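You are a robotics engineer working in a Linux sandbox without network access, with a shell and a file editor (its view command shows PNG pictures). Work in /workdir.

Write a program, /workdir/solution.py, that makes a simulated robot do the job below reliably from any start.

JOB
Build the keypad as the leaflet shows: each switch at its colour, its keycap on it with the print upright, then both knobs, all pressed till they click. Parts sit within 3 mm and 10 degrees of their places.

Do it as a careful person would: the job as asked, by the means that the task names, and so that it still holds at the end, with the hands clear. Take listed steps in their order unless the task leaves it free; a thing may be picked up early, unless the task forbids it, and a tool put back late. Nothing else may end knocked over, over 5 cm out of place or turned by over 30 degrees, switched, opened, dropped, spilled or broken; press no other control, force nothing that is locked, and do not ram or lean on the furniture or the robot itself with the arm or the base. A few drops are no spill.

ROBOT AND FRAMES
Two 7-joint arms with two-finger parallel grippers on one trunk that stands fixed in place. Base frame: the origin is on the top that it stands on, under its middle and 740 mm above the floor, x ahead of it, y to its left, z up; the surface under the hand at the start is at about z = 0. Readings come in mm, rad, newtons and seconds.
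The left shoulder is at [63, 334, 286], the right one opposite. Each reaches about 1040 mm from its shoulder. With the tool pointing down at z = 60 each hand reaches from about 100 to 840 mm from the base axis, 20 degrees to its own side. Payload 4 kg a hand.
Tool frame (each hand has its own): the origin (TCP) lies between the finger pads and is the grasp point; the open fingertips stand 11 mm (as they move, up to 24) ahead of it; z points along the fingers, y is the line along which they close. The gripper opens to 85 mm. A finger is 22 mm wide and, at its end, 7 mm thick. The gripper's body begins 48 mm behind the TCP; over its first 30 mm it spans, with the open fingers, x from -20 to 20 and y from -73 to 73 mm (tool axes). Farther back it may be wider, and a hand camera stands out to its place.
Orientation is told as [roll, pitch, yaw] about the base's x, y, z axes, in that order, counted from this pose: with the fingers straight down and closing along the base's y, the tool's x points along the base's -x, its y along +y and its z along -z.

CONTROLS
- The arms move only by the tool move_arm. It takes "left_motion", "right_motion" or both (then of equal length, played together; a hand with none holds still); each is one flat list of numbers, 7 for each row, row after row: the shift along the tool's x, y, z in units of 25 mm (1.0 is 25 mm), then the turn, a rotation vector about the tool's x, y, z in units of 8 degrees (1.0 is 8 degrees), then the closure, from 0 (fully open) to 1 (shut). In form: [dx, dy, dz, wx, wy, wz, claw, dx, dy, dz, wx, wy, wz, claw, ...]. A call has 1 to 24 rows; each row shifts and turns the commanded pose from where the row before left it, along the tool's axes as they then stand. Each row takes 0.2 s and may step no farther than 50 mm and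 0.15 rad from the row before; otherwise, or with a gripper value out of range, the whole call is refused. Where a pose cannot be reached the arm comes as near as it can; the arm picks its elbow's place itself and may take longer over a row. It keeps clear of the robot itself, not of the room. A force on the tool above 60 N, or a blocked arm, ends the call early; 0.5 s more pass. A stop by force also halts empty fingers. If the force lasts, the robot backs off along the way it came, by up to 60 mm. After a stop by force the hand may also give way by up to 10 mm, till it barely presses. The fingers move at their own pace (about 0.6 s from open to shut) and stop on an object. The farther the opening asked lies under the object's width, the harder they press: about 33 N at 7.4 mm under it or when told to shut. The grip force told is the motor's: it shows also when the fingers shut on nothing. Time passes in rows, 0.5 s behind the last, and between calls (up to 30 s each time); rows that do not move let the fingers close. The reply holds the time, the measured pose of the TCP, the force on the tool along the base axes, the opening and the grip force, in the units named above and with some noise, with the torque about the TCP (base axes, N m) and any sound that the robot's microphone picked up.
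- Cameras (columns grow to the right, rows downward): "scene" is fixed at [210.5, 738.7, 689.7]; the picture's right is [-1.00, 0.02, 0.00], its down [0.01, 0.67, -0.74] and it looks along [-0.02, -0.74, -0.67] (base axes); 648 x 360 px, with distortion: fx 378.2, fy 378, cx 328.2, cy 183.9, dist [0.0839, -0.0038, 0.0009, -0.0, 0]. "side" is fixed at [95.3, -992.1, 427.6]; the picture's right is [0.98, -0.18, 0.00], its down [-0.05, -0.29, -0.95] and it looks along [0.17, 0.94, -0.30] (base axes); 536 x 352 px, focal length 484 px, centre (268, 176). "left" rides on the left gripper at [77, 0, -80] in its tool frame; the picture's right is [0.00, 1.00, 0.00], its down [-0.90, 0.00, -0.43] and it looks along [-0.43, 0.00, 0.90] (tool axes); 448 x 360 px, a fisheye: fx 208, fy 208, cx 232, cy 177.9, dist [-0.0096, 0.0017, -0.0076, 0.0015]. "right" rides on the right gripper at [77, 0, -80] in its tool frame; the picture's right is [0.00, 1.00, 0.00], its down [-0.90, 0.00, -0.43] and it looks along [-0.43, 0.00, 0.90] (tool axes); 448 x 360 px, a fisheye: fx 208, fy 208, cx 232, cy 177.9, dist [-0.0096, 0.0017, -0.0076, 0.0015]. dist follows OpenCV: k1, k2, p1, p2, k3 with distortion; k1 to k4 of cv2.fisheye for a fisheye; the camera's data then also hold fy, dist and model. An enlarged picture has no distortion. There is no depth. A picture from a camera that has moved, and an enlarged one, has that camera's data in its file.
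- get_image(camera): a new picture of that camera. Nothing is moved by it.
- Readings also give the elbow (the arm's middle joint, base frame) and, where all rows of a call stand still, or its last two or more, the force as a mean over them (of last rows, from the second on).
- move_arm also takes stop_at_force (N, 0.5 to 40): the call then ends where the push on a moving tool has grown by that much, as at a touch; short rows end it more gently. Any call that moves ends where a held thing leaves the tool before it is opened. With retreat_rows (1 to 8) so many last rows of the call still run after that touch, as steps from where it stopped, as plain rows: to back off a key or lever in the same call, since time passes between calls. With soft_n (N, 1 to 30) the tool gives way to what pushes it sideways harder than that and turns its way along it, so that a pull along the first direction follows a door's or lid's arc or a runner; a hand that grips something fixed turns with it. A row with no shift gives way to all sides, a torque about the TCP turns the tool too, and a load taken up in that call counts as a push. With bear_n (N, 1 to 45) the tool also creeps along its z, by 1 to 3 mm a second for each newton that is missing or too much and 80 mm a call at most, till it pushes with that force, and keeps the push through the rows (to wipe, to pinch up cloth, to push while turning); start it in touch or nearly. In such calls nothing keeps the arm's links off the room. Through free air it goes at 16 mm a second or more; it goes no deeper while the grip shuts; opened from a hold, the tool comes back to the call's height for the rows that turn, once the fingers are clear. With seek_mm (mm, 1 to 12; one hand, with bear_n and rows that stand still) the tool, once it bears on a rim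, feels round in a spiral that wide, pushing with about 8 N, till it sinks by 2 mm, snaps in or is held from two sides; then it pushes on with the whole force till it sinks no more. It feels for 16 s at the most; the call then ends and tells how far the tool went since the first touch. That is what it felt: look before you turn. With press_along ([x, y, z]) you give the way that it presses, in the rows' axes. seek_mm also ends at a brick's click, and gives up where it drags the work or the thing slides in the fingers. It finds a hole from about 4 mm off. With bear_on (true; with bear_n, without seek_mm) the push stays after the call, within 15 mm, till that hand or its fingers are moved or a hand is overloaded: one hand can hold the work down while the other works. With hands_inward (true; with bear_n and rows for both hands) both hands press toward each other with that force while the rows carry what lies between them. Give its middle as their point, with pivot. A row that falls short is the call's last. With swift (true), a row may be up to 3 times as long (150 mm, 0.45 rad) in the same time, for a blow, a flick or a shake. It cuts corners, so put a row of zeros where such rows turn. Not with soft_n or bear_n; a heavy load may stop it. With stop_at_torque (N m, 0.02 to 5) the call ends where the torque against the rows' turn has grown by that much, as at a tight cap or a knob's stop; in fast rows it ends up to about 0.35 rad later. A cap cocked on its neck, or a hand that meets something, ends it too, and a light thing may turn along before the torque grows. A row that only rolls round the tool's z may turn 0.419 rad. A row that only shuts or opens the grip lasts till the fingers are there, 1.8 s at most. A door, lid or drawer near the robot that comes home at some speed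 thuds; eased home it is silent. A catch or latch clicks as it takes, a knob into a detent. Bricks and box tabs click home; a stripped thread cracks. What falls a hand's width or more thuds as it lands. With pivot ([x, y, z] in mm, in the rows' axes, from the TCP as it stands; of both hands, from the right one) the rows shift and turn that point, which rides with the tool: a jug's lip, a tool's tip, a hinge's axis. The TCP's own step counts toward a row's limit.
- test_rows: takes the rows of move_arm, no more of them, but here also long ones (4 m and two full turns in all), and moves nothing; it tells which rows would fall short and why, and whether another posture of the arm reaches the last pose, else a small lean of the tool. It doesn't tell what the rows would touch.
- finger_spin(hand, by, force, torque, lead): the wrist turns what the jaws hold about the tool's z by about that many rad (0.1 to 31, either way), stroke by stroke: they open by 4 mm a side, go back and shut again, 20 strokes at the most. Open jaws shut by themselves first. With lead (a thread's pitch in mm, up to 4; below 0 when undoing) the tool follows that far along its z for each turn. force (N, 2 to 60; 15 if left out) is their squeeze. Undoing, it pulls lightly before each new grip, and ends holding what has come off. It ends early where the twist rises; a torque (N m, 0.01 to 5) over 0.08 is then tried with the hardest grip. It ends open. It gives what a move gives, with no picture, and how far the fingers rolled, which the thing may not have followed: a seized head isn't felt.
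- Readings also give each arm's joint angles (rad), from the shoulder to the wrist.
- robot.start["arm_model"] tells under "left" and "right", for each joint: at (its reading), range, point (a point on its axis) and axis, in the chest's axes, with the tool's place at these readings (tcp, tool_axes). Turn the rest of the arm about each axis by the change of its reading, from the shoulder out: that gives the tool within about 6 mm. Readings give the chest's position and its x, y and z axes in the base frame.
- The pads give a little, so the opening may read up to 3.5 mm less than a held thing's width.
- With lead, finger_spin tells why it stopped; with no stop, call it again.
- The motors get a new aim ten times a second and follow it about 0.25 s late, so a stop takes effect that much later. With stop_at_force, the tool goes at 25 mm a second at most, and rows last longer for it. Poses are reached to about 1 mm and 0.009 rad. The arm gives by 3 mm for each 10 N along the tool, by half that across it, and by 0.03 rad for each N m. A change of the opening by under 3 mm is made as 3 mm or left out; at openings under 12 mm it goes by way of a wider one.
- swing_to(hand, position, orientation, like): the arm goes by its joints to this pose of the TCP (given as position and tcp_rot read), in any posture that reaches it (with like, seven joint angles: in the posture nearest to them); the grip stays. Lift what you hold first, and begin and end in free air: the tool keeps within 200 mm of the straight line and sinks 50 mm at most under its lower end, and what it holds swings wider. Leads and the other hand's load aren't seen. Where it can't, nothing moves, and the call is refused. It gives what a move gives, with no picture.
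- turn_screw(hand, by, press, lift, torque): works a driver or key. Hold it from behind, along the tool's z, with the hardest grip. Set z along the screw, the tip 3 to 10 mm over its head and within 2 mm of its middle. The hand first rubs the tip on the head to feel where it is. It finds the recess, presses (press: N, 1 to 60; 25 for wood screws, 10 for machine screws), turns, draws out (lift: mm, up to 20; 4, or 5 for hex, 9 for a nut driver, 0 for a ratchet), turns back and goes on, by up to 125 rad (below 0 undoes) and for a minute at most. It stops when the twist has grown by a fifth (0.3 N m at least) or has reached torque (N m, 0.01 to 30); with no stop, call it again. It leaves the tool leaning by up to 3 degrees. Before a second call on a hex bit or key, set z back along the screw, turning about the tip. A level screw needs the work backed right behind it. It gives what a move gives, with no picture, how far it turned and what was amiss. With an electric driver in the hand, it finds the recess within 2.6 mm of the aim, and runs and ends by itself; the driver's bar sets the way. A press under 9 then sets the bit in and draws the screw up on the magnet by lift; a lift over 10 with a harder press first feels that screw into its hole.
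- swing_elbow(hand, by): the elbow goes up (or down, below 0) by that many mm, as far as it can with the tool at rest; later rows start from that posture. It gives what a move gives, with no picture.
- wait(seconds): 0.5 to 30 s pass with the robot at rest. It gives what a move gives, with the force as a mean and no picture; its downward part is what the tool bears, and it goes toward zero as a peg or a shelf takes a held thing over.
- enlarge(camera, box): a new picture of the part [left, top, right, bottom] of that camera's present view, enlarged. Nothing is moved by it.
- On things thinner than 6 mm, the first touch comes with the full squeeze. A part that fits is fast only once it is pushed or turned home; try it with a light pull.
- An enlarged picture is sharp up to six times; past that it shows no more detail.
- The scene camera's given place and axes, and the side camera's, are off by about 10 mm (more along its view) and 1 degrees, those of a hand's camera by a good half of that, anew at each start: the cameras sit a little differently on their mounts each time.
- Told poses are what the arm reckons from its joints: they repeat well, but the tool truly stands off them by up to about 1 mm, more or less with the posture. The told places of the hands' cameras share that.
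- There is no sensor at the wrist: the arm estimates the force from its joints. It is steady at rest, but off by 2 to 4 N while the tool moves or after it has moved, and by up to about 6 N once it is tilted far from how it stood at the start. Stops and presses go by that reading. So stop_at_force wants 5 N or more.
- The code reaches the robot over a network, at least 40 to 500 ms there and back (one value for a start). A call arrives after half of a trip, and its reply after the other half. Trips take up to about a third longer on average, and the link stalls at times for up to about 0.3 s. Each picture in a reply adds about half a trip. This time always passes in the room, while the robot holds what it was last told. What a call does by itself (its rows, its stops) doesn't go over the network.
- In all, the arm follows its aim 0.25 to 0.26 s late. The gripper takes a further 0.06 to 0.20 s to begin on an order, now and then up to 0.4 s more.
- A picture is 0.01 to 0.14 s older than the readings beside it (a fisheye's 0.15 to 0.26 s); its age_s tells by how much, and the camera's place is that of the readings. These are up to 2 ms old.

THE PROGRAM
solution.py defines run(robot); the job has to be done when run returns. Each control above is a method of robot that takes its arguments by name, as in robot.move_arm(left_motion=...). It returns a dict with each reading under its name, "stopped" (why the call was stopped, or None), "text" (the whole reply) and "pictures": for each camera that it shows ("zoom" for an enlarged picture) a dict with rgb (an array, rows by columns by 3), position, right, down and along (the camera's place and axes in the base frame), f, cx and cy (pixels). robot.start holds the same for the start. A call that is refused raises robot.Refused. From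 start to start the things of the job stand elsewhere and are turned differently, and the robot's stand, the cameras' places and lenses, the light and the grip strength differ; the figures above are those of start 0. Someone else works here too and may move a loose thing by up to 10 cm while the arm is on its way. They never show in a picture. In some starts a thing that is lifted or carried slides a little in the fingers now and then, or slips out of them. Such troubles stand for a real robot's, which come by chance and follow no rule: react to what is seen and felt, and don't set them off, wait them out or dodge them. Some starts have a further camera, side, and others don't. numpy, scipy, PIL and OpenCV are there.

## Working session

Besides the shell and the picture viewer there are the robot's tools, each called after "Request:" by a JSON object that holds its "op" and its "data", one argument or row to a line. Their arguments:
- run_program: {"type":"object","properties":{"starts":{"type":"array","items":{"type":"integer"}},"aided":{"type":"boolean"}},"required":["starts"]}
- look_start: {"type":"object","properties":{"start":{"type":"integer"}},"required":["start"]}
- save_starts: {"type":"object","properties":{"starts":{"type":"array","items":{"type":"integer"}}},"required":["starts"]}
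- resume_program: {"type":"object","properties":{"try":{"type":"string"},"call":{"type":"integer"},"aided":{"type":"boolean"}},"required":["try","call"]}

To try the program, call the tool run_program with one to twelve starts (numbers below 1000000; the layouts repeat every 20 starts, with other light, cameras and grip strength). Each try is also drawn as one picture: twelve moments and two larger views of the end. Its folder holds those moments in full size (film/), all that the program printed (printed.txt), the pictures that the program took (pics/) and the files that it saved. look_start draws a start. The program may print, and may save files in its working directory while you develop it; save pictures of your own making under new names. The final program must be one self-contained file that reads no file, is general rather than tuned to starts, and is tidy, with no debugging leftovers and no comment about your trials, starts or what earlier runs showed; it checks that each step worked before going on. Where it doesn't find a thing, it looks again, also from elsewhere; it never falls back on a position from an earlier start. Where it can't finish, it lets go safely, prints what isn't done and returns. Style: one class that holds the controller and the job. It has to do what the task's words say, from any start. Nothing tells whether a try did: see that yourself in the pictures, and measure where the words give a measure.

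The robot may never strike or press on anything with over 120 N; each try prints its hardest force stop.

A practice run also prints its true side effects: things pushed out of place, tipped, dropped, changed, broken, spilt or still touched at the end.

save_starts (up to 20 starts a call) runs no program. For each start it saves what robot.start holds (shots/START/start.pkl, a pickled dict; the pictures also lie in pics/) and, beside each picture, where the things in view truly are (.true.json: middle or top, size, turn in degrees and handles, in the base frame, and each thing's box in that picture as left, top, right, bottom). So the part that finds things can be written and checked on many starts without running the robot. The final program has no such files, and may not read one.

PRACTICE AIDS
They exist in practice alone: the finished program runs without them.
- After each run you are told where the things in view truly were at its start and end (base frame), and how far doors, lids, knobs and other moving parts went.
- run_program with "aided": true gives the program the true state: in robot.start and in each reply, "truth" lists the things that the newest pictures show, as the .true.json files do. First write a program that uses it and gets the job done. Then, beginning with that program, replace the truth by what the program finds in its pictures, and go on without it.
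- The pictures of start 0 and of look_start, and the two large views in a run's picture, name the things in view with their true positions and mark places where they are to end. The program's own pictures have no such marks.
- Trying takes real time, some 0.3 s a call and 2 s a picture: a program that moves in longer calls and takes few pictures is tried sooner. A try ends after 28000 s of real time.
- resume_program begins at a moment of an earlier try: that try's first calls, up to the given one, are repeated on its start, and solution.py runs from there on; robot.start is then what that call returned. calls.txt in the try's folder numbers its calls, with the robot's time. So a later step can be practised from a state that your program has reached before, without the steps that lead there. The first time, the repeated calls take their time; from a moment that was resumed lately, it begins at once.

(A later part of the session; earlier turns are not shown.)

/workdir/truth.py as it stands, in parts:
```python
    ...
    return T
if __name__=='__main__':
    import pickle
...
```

View /workdir/v/scene_10.png

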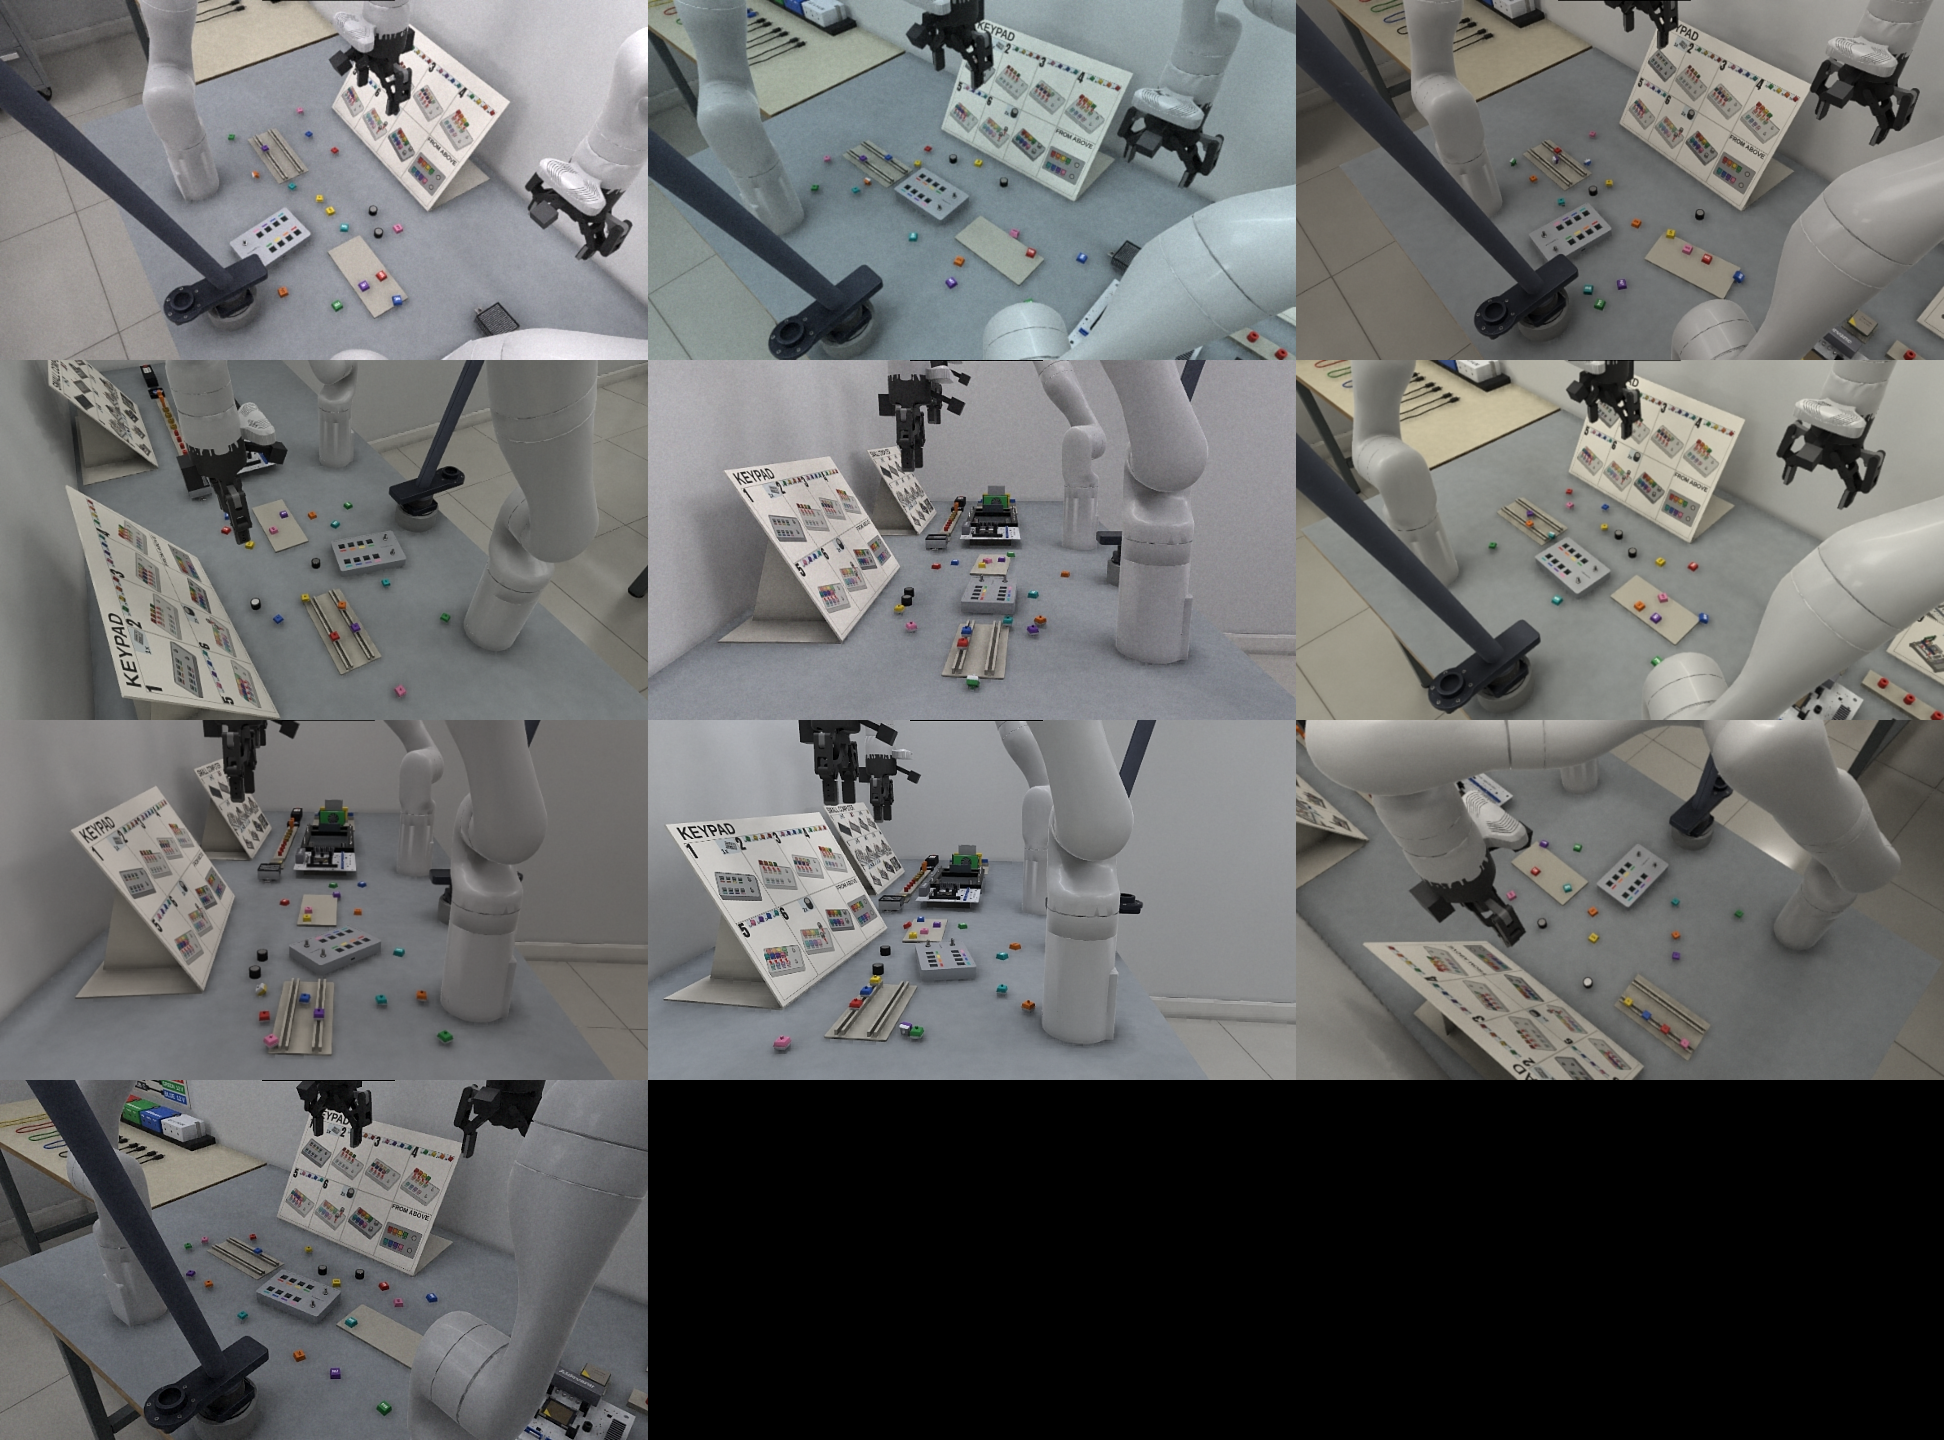

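```bash
cd /workdir; cat > base.py <<'E'
import numpy as np, cv2, pickle, time
from scipy.spatial.transform import Rotation as Rot
R0=np.diag([-1.,1,-1])
def rpy2R(r): return Rot.from_euler('xyz',r).as_matrix()@R0
def R2rpy(R): return Rot.from_matrix(R@R0).as_euler('xyz')
def down(yaw,pitch=0,roll=0): return rpy2R(np.radians([roll,pitch,yaw]))
class X:
    def __init__(s,robot):
        s.r=robot; s.last=robot.start; s.n=0
        s.claw={h:1-robot.start[h+'_grip_width']/85 for h in('left','right')}
        s.claw={h:min(1,max(0,v)) for h,v in s.claw.items()}
    def pose(s,h): return np.array(s.last[h+'_position']),rpy2R(s.last[h+'_tcp_rot'])
    def rows(s,h,p,R,claw,step=40,n=None):
        p0,Ra=s.pose(h); p=np.array(p,float)
        rv=Rot.from_matrix(Ra.T@R).as_rotvec()
        n=n or max(1,int(np.ceil(max(np.linalg.norm(p-p0)/step,np.linalg.norm(rv)/0.14))))
        out=[];Rc=Ra
        for i in range(n):
            out.append(list(Rc.T@(p-p0)/n/25)+list(np.degrees(rv/n)/8)+[claw])
            Rc=Rc@Rot.from_rotvec(rv/n).as_matrix()
        return out
    def go(s,h,p,R=None,width=None,step=40,**k):
        if R is None: R=s.pose(h)[1]
        if width is not None: s.claw[h]=1-width/85
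        rows=s.rows(h,p,R,s.claw[h],step)
        for i in range(0,len(rows),24):
            t=time.time()
            s.last=s.r.move_arm(**{h+'_motion':[float(x) for r in rows[i:i+24] for x in r]},**k)
            L=s.last
            print('go',h,np.round(p,1),'->',L[h+'_position'],L[h+'_tcp_rot'],'F',L[h+'_force'],'w',L[h+'_grip_width'],L['stopped'],list(L.get('pictures',{})),'t',L['time_s'],round(time.time()-t,2))
        return s.last
    def zoom(s,cam,box,name):
        t=time.time()
        d=s.r.enlarge(camera=cam,box=[int(b) for b in box]); p=d['pictures']['zoom']
        s.save(p,name); print('zoom',name,{k:(v if k!='rgb' else v.shape) for k,v in p.items()},round(time.time()-t,2)); return p
    def img(s,cam,name):
        d=s.r.get_image(camera=cam); p=d['pictures'][cam]; s.save(p,name); return p
    def save(s,p,name):
        cv2.imwrite(name+'.png',p['rgb'][:,:,::-1]); pickle.dump(p,open(name+'.pkl','wb'))
E
cat base.py > solution.py; cat >> solution.py <<'E'
def run(robot):
    x=X(robot)
    print([a for a in dir(robot) if not a.startswith('_')])
    x.go('left',[376,-27,300],down(0,-35))
    print(x.last['text']); print(list(x.last.keys()))
    x.img('left','leaf')
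    x.zoom('left',[100,60,230,170],'leafA')
    x.zoom('left',[210,60,340,170],'leafB')
    x.zoom('left',[100,0,360,220],'leafC')
    x.go('left',[215,17,130],down(0))
    x.img('left','case')
    x.zoom('left',[132,80,332,250],'caseA')
    x.zoom('left',[190,130,270,200],'caseB')
    x.go('left',[400,281,60],down(0))
    x.img('left','red')
    x.zoom('left',[192,170,272,250],'redA')
    x.go('left',[310,140,60],down(0))
    x.img('left','yel')
    x.zoom('left',[152,130,312,270],'yelA')
    x.go('left',[290,-114,70],down(0))
    x.img('left','cap')
    x.zoom('left',[152,100,312,260],'capA')
    x.go('left',[330,0,70],down(0))
    x.img('left','knob')
    x.zoom('left',[152,100,312,260],'knobA')
E
```

```text
(no output)
```

Request:
{"op": "run_program", "data": {
  "starts": [0],
  "aided": true
}}

```text
start 0: the program ran to its end; ended at 18 s after 21 calls; force stops 0; side effects: none; picture: runs/002_start0/film.png
truly, at the start (base frame, mm): keypad case middle [179.0, 17.0, 18.0], turned 132.0 degrees; red key switch middle [409.0, 281.0, 12.0], turned -5.0 degrees; red keycap middle [369.0, -166.0, 5.0], turned -146.0 degrees; orange key switch middle [200.0, 183.0, 9.0], turned -46.0 degrees; orange keycap middle [162.0, -178.0, 5.0], turned -53.0 degrees; yellow key switch middle [297.0, 121.0, 9.0], turned -67.0 degrees; yellow keycap middle [287.0, -114.0, 11.0], turned -84.0 degrees; green key switch middle [96.0, 246.0, 9.0], turned 20.0 degrees; green keycap middle [270.0, -250.0, 11.0], turned -154.0 degrees; teal key switch middle [295.0, 171.0, 9.0], turned -23.0 degrees; teal keycap middle [212.0, -118.0, 8.0], turned 46.0 degrees; blue key switch middle [408.0, 82.0, 9.0], turned 167.0 degrees; blue keycap middle [175.0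, -294.0, 5.0], turned 145.0 degrees; purple key switch middle [175.0, 232.0, 9.0], turned -37.0 degrees; purple keycap middle [243.0, -202.0, 11.0], turned -2.0 degrees; pink key switch middle [383.0, 378.0, 9.0], turned 23.0 degrees
truly, at the end (base frame, mm): keypad case middle [179.0, 17.0, 18.0], turned 132.0 degrees; red key switch middle [409.0, 281.0, 12.0], turned -5.0 degrees; red keycap middle [369.0, -166.0, 5.0], turned -146.0 degrees; orange key switch middle [200.0, 183.0, 9.0], turned -46.0 degrees; orange keycap middle [162.0, -178.0, 5.0], turned -53.0 degrees; yellow key switch middle [297.0, 121.0, 9.0], turned -67.0 degrees; yellow keycap middle [287.0, -114.0, 11.0], turned -84.0 degrees; green key switch middle [96.0, 246.0, 9.0], turned 20.0 degrees; green keycap middle [270.0, -250.0, 11.0], turned -154.0 degrees; teal key switch middle [295.0, 171.0, 9.0], turned -23.0 degrees; teal keycap middle [212.0, -118.0, 8.0], turned 46.0 degrees; blue key switch middle [408.0, 82.0, 9.0], turned 167.0 degrees; blue keycap middle [175.0, -294.0, 5.0], turned 145.0 degrees; purple key switch middle [175.0, 232.0, 9.0], turned -37.0 degrees; purple keycap middle [243.0, -202.0, 11.0], turned -2.0 degrees; pink key switch middle [383.0, 378.0, 9.0], turned 23.0 degrees
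': array([266.6, -27.7, 322. ]), 'right': array([6.0e-04, 1.0e+00, 1.1e-03]), 'down': array([ 0.4949, -0.0013,  0.8689]), 'along': array([ 8.689e-01,  1.000e-04, -4.949e-01]), 'f': 203.3, 'cx': 229.4, 'cy': 354.1, 'age_s': 0.211, 'rgb': (448, 448, 3)} 0.49
go left [215  17 130] -> [215.8, 16.1, 130.0] [-0.001, -0.005, 0.0] F [0.8, -0.4, -0.4] w 85.1 None [] t 4.7 0.97
zoom caseA {'position': array([138.9,  16.2, 210.1]), 'right': array([-1.e-04,  1.e+00, -2.e-04]), 'down': array([9.011e-01, 2.000e-04, 4.336e-01]), 'along': array([ 4.336e-01, -1.000e-04, -9.011e-01]), 'f': 390.8, 'cx': 223.8, 'cy': 256.2, 'age_s': 0.213, 'rgb': (448, 448, 3)} 0.49
zoom caseB {'position': array([139. ,  16.2, 210.1]), 'right': array([-1.e-04,  1.e+00, -2.e-04]), 'down': array([9.010e-01, 2.000e-04, 4.338e-01]), 'along': array([ 4.338e-01, -1.000e-04, -9.010e-01]), 'f': 1128.5, 'cx': 235.4, 'cy': 297.0, 'age_s': 0.226, 'rgb': (448, 448, 3)} 0.59
go left [400 281  60] -> [400.4, 280.4, 59.0] [0.002, -0.004, 0.0] F [-1.4, -1.2, -1.2] w 85.1 None [] t 8.7 1.46
zoom redA {'position': array([322.9, 279.8, 139.5]), 'right': array([1.0e-04, 1.0e+00, 1.7e-03]), 'down': array([ 9.013e-01, -8.000e-04,  4.333e-01]), 'along': array([ 0.4333,  0.0015, -0.9013]), 'f': 1100.2, 'cx': 223.8, 'cy': 43.4, 'age_s': 0.22, 'rgb': (448, 448, 3)} 0.42
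go left [310 140  60] -> [310.1, 140.8, 61.0] [-0.002, 0.007, 0.0] F [-1.3, 0.4, -1.1] w 85.1 None [] t 11.7 1.12
zoom yelA {'position': array([233.8, 140.2, 142.4]), 'right': array([-2.0e-04,  1.0e+00, -1.3e-03]), 'down': array([9.051e-01, 7.000e-04, 4.251e-01]), 'along': array([ 0.4251, -0.001 , -0.9051]), 'f': 511.6, 'cx': 223.8, 'cy': 158.2, 'age_s': 0.199, 'rgb': (448, 448, 3)} 0.47
go left [ 290 -114   70] -> [288.8, -114.1, 68.8] [0.006, -0.002, 0.002] F [-0.6, -1.3, -0.5] w 85.1 None [] t 14.3 1.07
zoom capA {'position': array([ 211.8, -114.2,  149.5]), 'right': array([-0.0012,  1.    ,  0.0011]), 'down': array([9.013e-01, 6.000e-04, 4.333e-01]), 'along': array([ 0.4333,  0.0014, -0.9013]), 'f': 519.9, 'cx': 223.8, 'cy': 217.4, 'age_s': 0.228, 'rgb': (448, 448, 3)} 0.42
go left [330   0  70] -> [331.2, -0.3, 70.1] [-0.003, -0.002, 0.0] F [0.1, 0.3, -1.0] w 85.1 None [] t 17.2 1.21
zoom knobA {'position': array([254.1,  -0.4, 150.6]), 'right': array([-4.0e-04,  1.0e+00, -3.3e-03]), 'down': array([0.9017, 0.0018, 0.4323]), 'along': array([ 0.4324, -0.0028, -0.9017]), 'f': 519.9, 'cx': 223.8, 'cy': 217.4, 'age_s': 0.216, 'rgb': (448, 448, 3)} 0.4
```

```bash
cd /workdir; ls -R runs/002_start0 | head -80; cat runs/002_start0/printed.txt | head -60; cat runs/002_start0/calls.txt | head -30
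cat > mont.py <<'E'
import sys,cv2,numpy as np
def mont(ims,cols,out,scale=1):
    H=max(i.shape[0] for i in ims);W=max(i.shape[1] for i in ims)
    ims=[cv2.copyMakeBorder(i,0,H-i.shape[0],0,W-i.shape[1],0) for i in ims]
    while len(ims)%cols: ims.append(np.zeros_like(ims[0]))
    M=np.vstack([np.hstack(ims[r:r+cols]) for r in range(0,len(ims),cols)])
    if scale!=1: M=cv2.resize(M,None,fx=scale,fy=scale,interpolation=cv2.INTER_CUBIC if scale>1 else cv2.INTER_AREA)
    cv2.imwrite(out,M)
if __name__=='__main__':
    ims=[]
    for f in sys.argv[3:]:
        i=cv2.imread(f); cv2.putText(i,f.split('/')[-1][:-4],(3,12),0,0.45,(0,255,255),1); ims.append(i)
    mont(ims,int(sys.argv[2]),sys.argv[1])
E
D=runs/002_start0; python3 mont.py v/a.png 4 $D/{leaf,leafA,leafB,leafC,case,caseA,caseB,red,redA,yel,yelA,cap,capA,knob,knobA}.png
```

```text
runs/002_start0:
calls.txt
cap.pkl
cap.png
capA.pkl
capA.png
case.pkl
case.png
caseA.pkl
caseA.png
caseB.pkl
caseB.png
film
film.png
knob.pkl
knob.png
knobA.pkl
knobA.png
leaf.pkl
leaf.png
leafA.pkl
leafA.png
leafB.pkl
leafB.png
leafC.pkl
leafC.png
pics
printed.txt
red.pkl
red.png
redA.pkl
redA.png
solution.py
yel.pkl
yel.png
yelA.pkl
yelA.png

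runs/002_start0/film:
00_0s.png
01_0s.png
02_5s.png
03_5s.png
04_5s.png
05_12s.png
06_12s.png
07_17s.png
08_17s.png
09_17s.png
10_18s.png
11_18s.png

runs/002_start0/pics:
000_left.json
000_left.png
000_right.json
000_right.png
000_scene.json
000_scene.png
000_side.json
000_side.png
002_left.json
002_left.png
003_zoom.json
003_zoom.png
004_zoom.json
004_zoom.png
005_zoom.json
005_zoom.png
007_left.json
007_left.png
008_zoom.json
008_zoom.png
010_zoom.json
010_zoom.png
012_left.json
012_left.png
013_zoom.json
013_zoom.png
016_left.json
['Refused', 'start']
go left [376 -27 300] -> [375.2, -27.0, 299.9] [0.0, -0.608, 0.0] F [0.6, -1.4, 1.1] w 85.1 None [] t 1.6 0.82
time_s: 1.6
left_position: [375.2, -27.0, 299.9]
left_tcp_rot: [0.0, -0.608, 0.0]
left_force: [0.6, -1.4, 1.1]
left_wrist_torque: [-0.08, -0.21, 0.13]
left_grip_width: 85.1
left_grip_force: 0.1
left_joint angles: [1.009, 0.257, -0.236, 1.782, 0.757, 1.026, 1.531]
left_elbow: [120.9, 244.0, 692.9]
right_position: [412.9, -535.3, 287.9]
right_tcp_rot: [0.0, 0.0, -0.003]
right_force: [0.1, -0.4, 0.2]
right_wrist_torque: [0.05, 0.0, -0.01]
right_grip_width: 85.1
right_grip_force: 0.0
right_joint angles: [-0.054, 0.284, 0.63, 1.634, -0.173, 1.279, -2.431]
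right_elbow: [181.2, -342.9, 689.0]
left joints allow a turn about the tool's z of: [1.571, -4.712]
chest position: [0.1, -0.1, 285.9]
chest axes: [[1.0, 0.0, 0.0], [0.0, 1.0, 0.0], [0.0, 0.0, 1.0]]
['stopped', 'text', 'time_s', 'left_position', 'left_tcp_rot', 'left_force', 'left_wrist_torque', 'left_grip_width', 'left_grip_force', 'left_joint angles', 'left_elbow', 'right_position', 'right_tcp_rot', 'right_force', 'right_wrist_torque', 'right_grip_width', 'right_grip_force', 'right_joint angles', 'right_elbow', "left joints allow a turn about the tool's z of", 'chest position', 'chest axes', 'truth', 'pictures']
zoom leafA {'position': array([266.5, -27.7, 322.2]), 'right': array([8.e-04, 1.e+00, 7.e-04]), 'down': array([ 0.4945, -0.001 ,  0.8692]), 'along': array([ 8.692e-01, -3.000e-04, -4.945e-01]), 'f': 524.6, 'cx': 452.8, 'cy': 436.3, 'age_s': 0.205, 'rgb': (448, 448, 3)} 0.47
zoom leafB {'position': array([266.6, -27.7, 322.1]), 'right': array([6.e-04, 1.e+00, 9.e-04]), 'down': array([ 0.4948, -0.0011,  0.869 ]), 'along': array([ 0.869 , -0.    , -0.4948]), 'f': 574.4, 'cx': 68.8, 'cy': 441.8, 'age_s': 0.231, 'rgb': (448, 448, 3)} 0.5
zoom leafC {'position': array([266.6, -27.7, 322. ]), 'right': array([6.0e-04, 1.0e+00, 1.1e-03]), 'down': array([ 0.4949, -0.0013,  0.8689]), 'along': array([ 8.689e-01,  1.000e-04, -4.949e-01]), 'f': 203.3, 'cx': 229.4, 'cy': 354.1, 'age_s': 0.211, 'rgb': (448, 448, 3)} 0.49
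go left [215  17 130] -> [215.8, 16.1, 130.0] [-0.001, -0.005, 0.0] F [0.8, -0.4, -0.4] w 85.1 None [] t 4.7 0.97
zoom caseA {'position': array([138.9,  16.2, 210.1]), 'right': array([-1.e-04,  1.e+00, -2.e-04]), 'down': array([9.011e-01, 2.000e-04, 4.336e-01]), 'along': array([ 4.336e-01, -1.000e-04, -9.011e-01]), 'f': 390.8, 'cx': 223.8, 'cy': 256.2, 'age_s': 0.213, 'rgb': (448, 448, 3)} 0.49
zoom caseB {'position': array([139. ,  16.2, 210.1]), 'right': array([-1.e-04,  1.e+00, -2.e-04]), 'down': array([9.010e-01, 2.000e-04, 4.338e-01]), 'along': array([ 4.338e-01, -1.000e-04, -9.010e-01]), 'f': 1128.5, 'cx': 235.4, 'cy': 297.0, 'age_s': 0.226, 'rgb': (448, 448, 3)} 0.59
go left [400 281  60] -> [400.4, 280.4, 59.0] [0.002, -0.004, 0.0] F [-1.4, -1.2, -1.2] w 85.1 None [] t 8.7 1.46
zoom redA {'position': array([322.9, 279.8, 139.5]), 'right': array([1.0e-04, 1.0e+00, 1.7e-03]), 'down': array([ 9.013e-01, -8.000e-04,  4.333e-01]), 'along': array([ 0.4333,  0.0015, -0.9013]), 'f': 1100.2, 'cx': 223.8, 'cy': 43.4, 'age_s': 0.22, 'rgb': (448, 448, 3)} 0.42
go left [310 140  60] -> [310.1, 140.8, 61.0] [-0.002, 0.007, 0.0] F [-1.3, 0.4, -1.1] w 85.1 None [] t 11.7 1.12
zoom yelA {'position': array([233.8, 140.2, 142.4]), 'right': array([-2.0e-04,  1.0e+00, -1.3e-03]), 'down': array([9.051e-01, 7.000e-04, 4.251e-01]), 'along': array([ 0.4251, -0.001 , -0.9051]), 'f': 511.6, 'cx': 223.8, 'cy': 158.2, 'age_s': 0.199, 'rgb': (448, 448, 3)} 0.47
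go left [ 290 -114   70] -> [288.8, -114.1, 68.8] [0.006, -0.002, 0.002] F [-0.6, -1.3, -0.5] w 85.1 None [] t 14.3 1.07
zoom capA {'position': array([ 211.8, -114.2,  149.5]), 'right': array([-0.0012,  1.    ,  0.0011]), 'down': array([9.013e-01, 6.000e-04, 4.333e-01]), 'along': array([ 0.4333,  0.0014, -0.9013]), 'f': 519.9, 'cx': 223.8, 'cy': 217.4, 'age_s': 0.228, 'rgb': (448, 448, 3)} 0.42
go left [330   0  70] -> [331.2, -0.3, 70.1] [-0.003, -0.002, 0.0] F [0.1, 0.3, -1.0] w 85.1 None [] t 17.2 1.21
zoom knobA {'position': array([254.1,  -0.4, 150.6]), 'right': array([-4.0e-04,  1.0e+00, -3.3e-03]), 'down': array([0.9017, 0.0018, 0.4323]), 'along': array([ 0.4324, -0.0028, -0.9017]), 'f': 519.9, 'cx': 223.8, 'cy': 217.4, 'age_s': 0.216, 'rgb': (448, 448, 3)} 0.4
1 1.6 s move_arm
2 1.8 s get_image
3 2.0 s enlarge
4 2.3 s enlarge
5 2.6 s enlarge
6 4.7 s move_arm
7 4.8 s get_image
8 5.1 s enlarge
9 5.4 s enlarge
10 8.7 s move_arm
11 8.9 s get_image
12 9.2 s enlarge
13 11.7 s move_arm
14 11.9 s get_image
15 12.2 s enlarge
16 14.3 s move_arm
17 14.5 s get_image
18 14.8 s enlarge
19 17.2 s move_arm
20 17.3 s get_image
21 17.6 s enlarge
```

View /workdir/v/a.png

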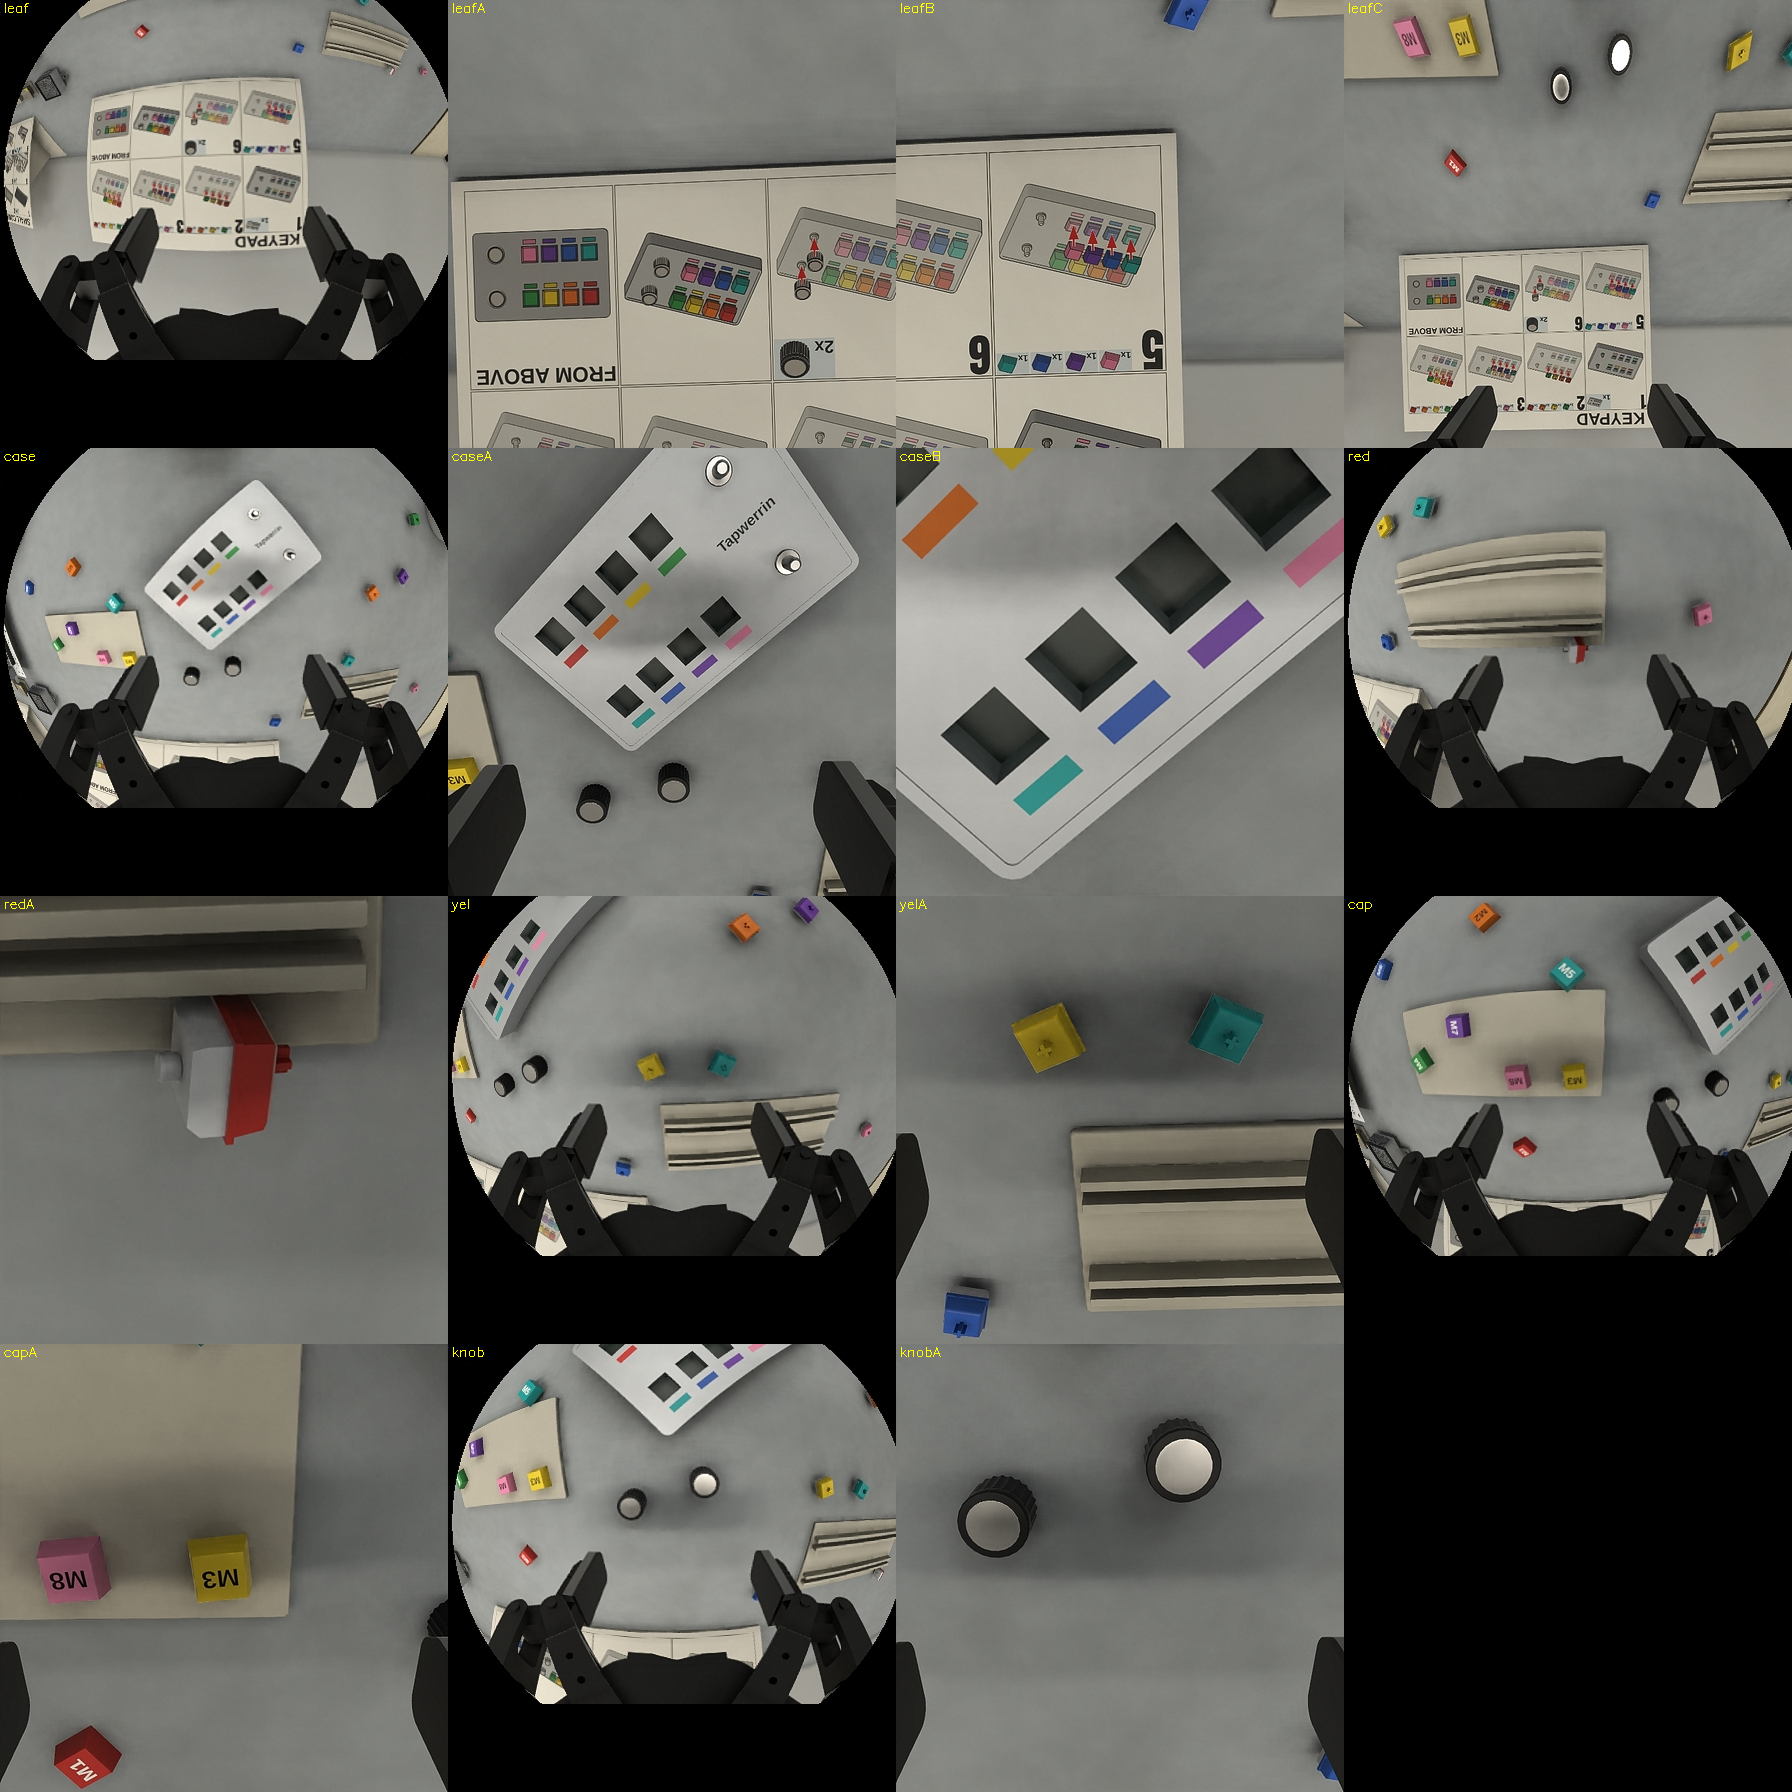

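```bash
cd /workdir; cat >> base.py <<'E'
CAM=np.array([77.,0,-80])
def project(p,P):
    P=np.atleast_2d(np.array(P,float))-p['position']
    x,y,z=P@p['right'],P@p['down'],P@p['along']
    if p.get('model')=='fisheye':
        r=np.hypot(x,y)+1e-9; th=np.arctan2(r,z); k=p['dist']
        d=th*(1+k[0]*th**2+k[1]*th**4+k[2]*th**6+k[3]*th**8)
        return np.c_[p['cx']+p['f']*d*x/r,p['cy']+p['fy']*d*y/r]
    return np.c_[p['cx']+p['f']*x/z,p['cy']+p['f']*y/z]
def handcam(pos,R):
    return dict(position=pos+R@CAM,right=R@[0,1,0],down=R@[-.9013,0,-.4332],along=R@[-.4332,0,.9013],f=208,fy=208,cx=232,cy=178,dist=[-0.0096, 0.0017, -0.0076, 0.0015],model='fisheye')
def zoom_at(x,h,P,size,name):
    c=handcam(*x.pose(h)); u=project(c,P)[0]; r=size/2*208/np.linalg.norm(np.array(P)-c['position'])
    return x.zoom(h,[u[0]-r,u[1]-r,u[0]+r,u[1]+r],name)
def view(x,h,P,yaw,pitch,dist,size,name):
    R=down(yaw,pitch); a=R@[-.4332,0,.9013]
    x.go(h,np.array(P)-a*dist-R@CAM,R)
    return zoom_at(x,h,P,size,name)
E
cat base.py > solution.py; cat >> solution.py <<'E'
def run(robot):
    x=X(robot)
    x.go('left',[440,-30,260],down(0,-30))
    x.img('left','leaf')
    for i,(u,v) in enumerate([(130,70),(230,70),(130,130),(230,130),(30,70),(30,130)]):
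        x.zoom('left',[u,v,u+130,v+130],'leaf%d'%i)
    x.go('left',[300,17,160],down(0))
    view(x,'left',[179,17,30],42,25.7,170,170,'case0')
    view(x,'left',[179,17,30],-48,25.7,170,170,'case1')
    view(x,'left',[145,55,30],-48,0,150,70,'shaft0')
    view(x,'left',[145,55,30],-90,-15,160,70,'shaft1')
    x.go('left',[300,100,160],down(0))
    view(x,'left',[297,121,9],23,25.7,150,40,'ys0')
    view(x,'left',[297,121,9],23,-30,170,40,'ys1')
    view(x,'left',[297,121,9],-67,-30,170,40,'ys2')
    x.go('left',[400,250,160],down(0))
    view(x,'left',[409,281,12],0,25.7,150,40,'rs0')
    view(x,'left',[409,281,12],-95,-20,170,40,'rs1')
    x.go('left',[400,250,160],down(0))
    view(x,'left',[409,281,12],85,-20,170,40,'rs2')
    x.go('left',[300,-50,160],down(0))
    view(x,'left',[287,-114,11],0,25.7,150,40,'yc0')
    view(x,'left',[287,-114,11],6,-30,170,40,'yc1')
    view(x,'left',[287,-114,11],-84,-30,170,40,'yc2')
    view(x,'left',[310,10,9],-84,-30,170,80,'kn')
E
```

```text
(no output)
```

Request:
{"op": "run_program", "data": {
  "starts": [0],
  "aided": true
}}

```text
start 0: the program ran to its end; ended at 52 s after 41 calls; force stops 0; side effects: none; picture: runs/003_start0/film.png
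truly, at the start (base frame, mm): keypad case middle [179.0, 17.0, 18.0], turned 132.0 degrees; red key switch middle [409.0, 281.0, 12.0], turned -5.0 degrees; red keycap middle [369.0, -166.0, 5.0], turned -146.0 degrees; orange key switch middle [200.0, 183.0, 9.0], turned -46.0 degrees; orange keycap middle [162.0, -178.0, 5.0], turned -53.0 degrees; yellow key switch middle [297.0, 121.0, 9.0], turned -67.0 degrees; yellow keycap middle [287.0, -114.0, 11.0], turned -84.0 degrees; green key switch middle [96.0, 246.0, 9.0], turned 20.0 degrees; green keycap middle [270.0, -250.0, 11.0], turned -154.0 degrees; teal key switch middle [295.0, 171.0, 9.0], turned -23.0 degrees; teal keycap middle [212.0, -118.0, 8.0], turned 46.0 degrees; blue key switch middle [408.0, 82.0, 9.0], turned 167.0 degrees; blue keycap middle [175.0, -294.0, 5.0], turned 145.0 degrees; purple key switch middle [175.0, 232.0, 9.0], turned -37.0 degrees; purple keycap middle [243.0, -202.0, 11.0], turned -2.0 degrees; pink key switch middle [383.0, 378.0, 9.0], turned 23.0 degrees
truly, at the end (base frame, mm): keypad case middle [179.0, 17.0, 18.0], turned 132.0 degrees; red key switch middle [409.0, 281.0, 12.0], turned -5.0 degrees; red keycap middle [369.0, -166.0, 5.0], turned -146.0 degrees; orange key switch middle [200.0, 183.0, 9.0], turned -46.0 degrees; orange keycap middle [162.0, -178.0, 5.0], turned -53.0 degrees; yellow key switch middle [297.0, 121.0, 9.0], turned -67.0 degrees; yellow keycap middle [287.0, -114.0, 11.0], turned -84.0 degrees; green key switch middle [96.0, 246.0, 9.0], turned 20.0 degrees; green keycap middle [270.0, -250.0, 11.0], turned -154.0 degrees; teal key switch middle [295.0, 171.0, 9.0], turned -23.0 degrees; teal keycap middle [212.0, -118.0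, 8.0], turned 46.0 degrees; blue key switch middle [408.0, 82.0, 9.0], turned 167.0 degrees; blue keycap middle [175.0, -294.0, 5.0], turned 145.0 degrees; purple key switch middle [175.0, 232.0, 9.0], turned -37.0 degrees; purple keycap middle [243.0, -202.0, 11.0], turned -2.0 degrees; pink key switch middle [383.0, 378.0, 9.0], turned 23.0 degrees
[-0.1, -1.3, -1.7] w 85.1 None [] t 33.7 1.81
zoom rs1 {'position': array([399.8, 385.7, 141.3]), 'right': array([ 0.9542,  0.2758, -0.1158]), 'down': array([ 0.2897, -0.7545,  0.5889]), 'along': array([ 0.075 , -0.5954, -0.7999]), 'f': 1671.3, 'cx': 281.4, 'cy': 165.2, 'age_s': 0.213, 'rgb': (448, 448, 3)} 0.47
go left [400 250 160] -> [399.7, 248.7, 160.1] [0.003, 0.002, 0.001] F [-2.4, -0.8, -1.5] w 85.1 None [] t 36.7 1.31
go left [407.1 259.2  82. ] -> [407.7, 259.8, 81.8] [-0.003, -0.351, 1.484] F [0.1, -0.2, 0.4] w 85.1 None [] t 39.5 1.54
zoom rs2 {'position': array([399.2, 159.9, 131. ]), 'right': array([-0.9963,  0.0859, -0.0024]), 'down': array([0.0583, 0.697 , 0.7147]), 'along': array([ 0.0631,  0.7119, -0.6994]), 'f': 1671.3, 'cx': 220.1, 'cy': 235.0, 'age_s': 0.214, 'rgb': (448, 448, 3)} 0.44
go left [300 -50 160] -> [299.5, -49.9, 159.9] [0.0, 0.009, 0.0] F [-1.4, -0.6, 0.2] w 85.1 None [] t 42.7 1.38
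go left [ 321.8 -114.    55.5] -> [322.6, -114.1, 55.5] [-0.002, 0.449, -0.004] F [-1.2, -0.6, -0.8] w 85.1 None [] t 44.3 0.9
zoom yc0 {'position': array([ 288.3, -113.9,  161.5]), 'right': array([ 0.0018,  1.    , -0.0015]), 'down': array([ 1.    , -0.0018, -0.0018]), 'along': array([-0.0018, -0.0015, -1.    ]), 'f': 1671.3, 'cx': 228.1, 'cy': 235.6, 'age_s': 0.199, 'rgb': (448, 448, 3)} 0.46
go left [ 253.5 -117.5   76.1] -> [254.3, -117.1, 76.3] [0.003, -0.531, 0.103] F [0.3, -0.2, 1.9] w 85.1 None [] t 46.6 1.07
zoom yc1 {'position': array([ 147.5, -129.2,  107.5]), 'right': array([-0.1032,  0.9946,  0.0038]), 'down': array([0.5585, 0.0548, 0.8277]), 'along': array([ 0.823 ,  0.0875, -0.5612]), 'f': 1671.3, 'cx': 236.1, 'cy': 235.0, 'age_s': 0.212, 'rgb': (448, 448, 3)} 0.43
go left [283.5 -80.5  76.1] -> [282.6, -81.1, 76.2] [0.002, -0.523, -1.466] F [0.8, -1.0, -2.7] w 85.1 None [] t 50.0 1.62
zoom yc2 {'position': array([271.2,  24.4, 107.9]), 'right': array([0.9945, 0.1044, 0.0023]), 'down': array([ 0.0573, -0.5642,  0.8237]), 'along': array([ 0.0873, -0.819 , -0.5671]), 'f': 1671.3, 'cx': 220.1, 'cy': 227.0, 'age_s': 0.21, 'rgb': (448, 448, 3)} 0.57
go left [306.5  43.5  74.1] -> [305.8, 44.2, 73.9] [0.0, -0.526, -1.464] F [1.0, -0.2, -1.3] w 85.1 None [] t 51.8 0.79
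zoom kn {'position': array([294.3, 149.5, 105.3]), 'right': array([9.943e-01, 1.062e-01, 7.000e-04]), 'down': array([ 0.0596, -0.5639,  0.8237]), 'along': array([ 0.0878, -0.819 , -0.567 ]), 'f': 913.9, 'cx': 223.8, 'cy': 223.2, 'age_s': 0.224, 'rgb': (448, 448, 3)} 0.46
```

```bash
cd /workdir; D=runs/003_start0; python3 - <<'E'
import cv2
from mont import mont
D='runs/003_start0/'
mont([cv2.rotate(cv2.imread(D+n+'.png'),cv2.ROTATE_180) for n in ['leaf3','leaf2','leaf5','leaf1','leaf0','leaf4']],3,'v/a.png')
E
python3 mont.py v/b.png 4 $D/{case0,case1,shaft0,shaft1,ys0,ys1,ys2,kn,rs0,rs1,rs2,leaf,yc0,yc1,yc2}.png
```

```text
(no output)
```

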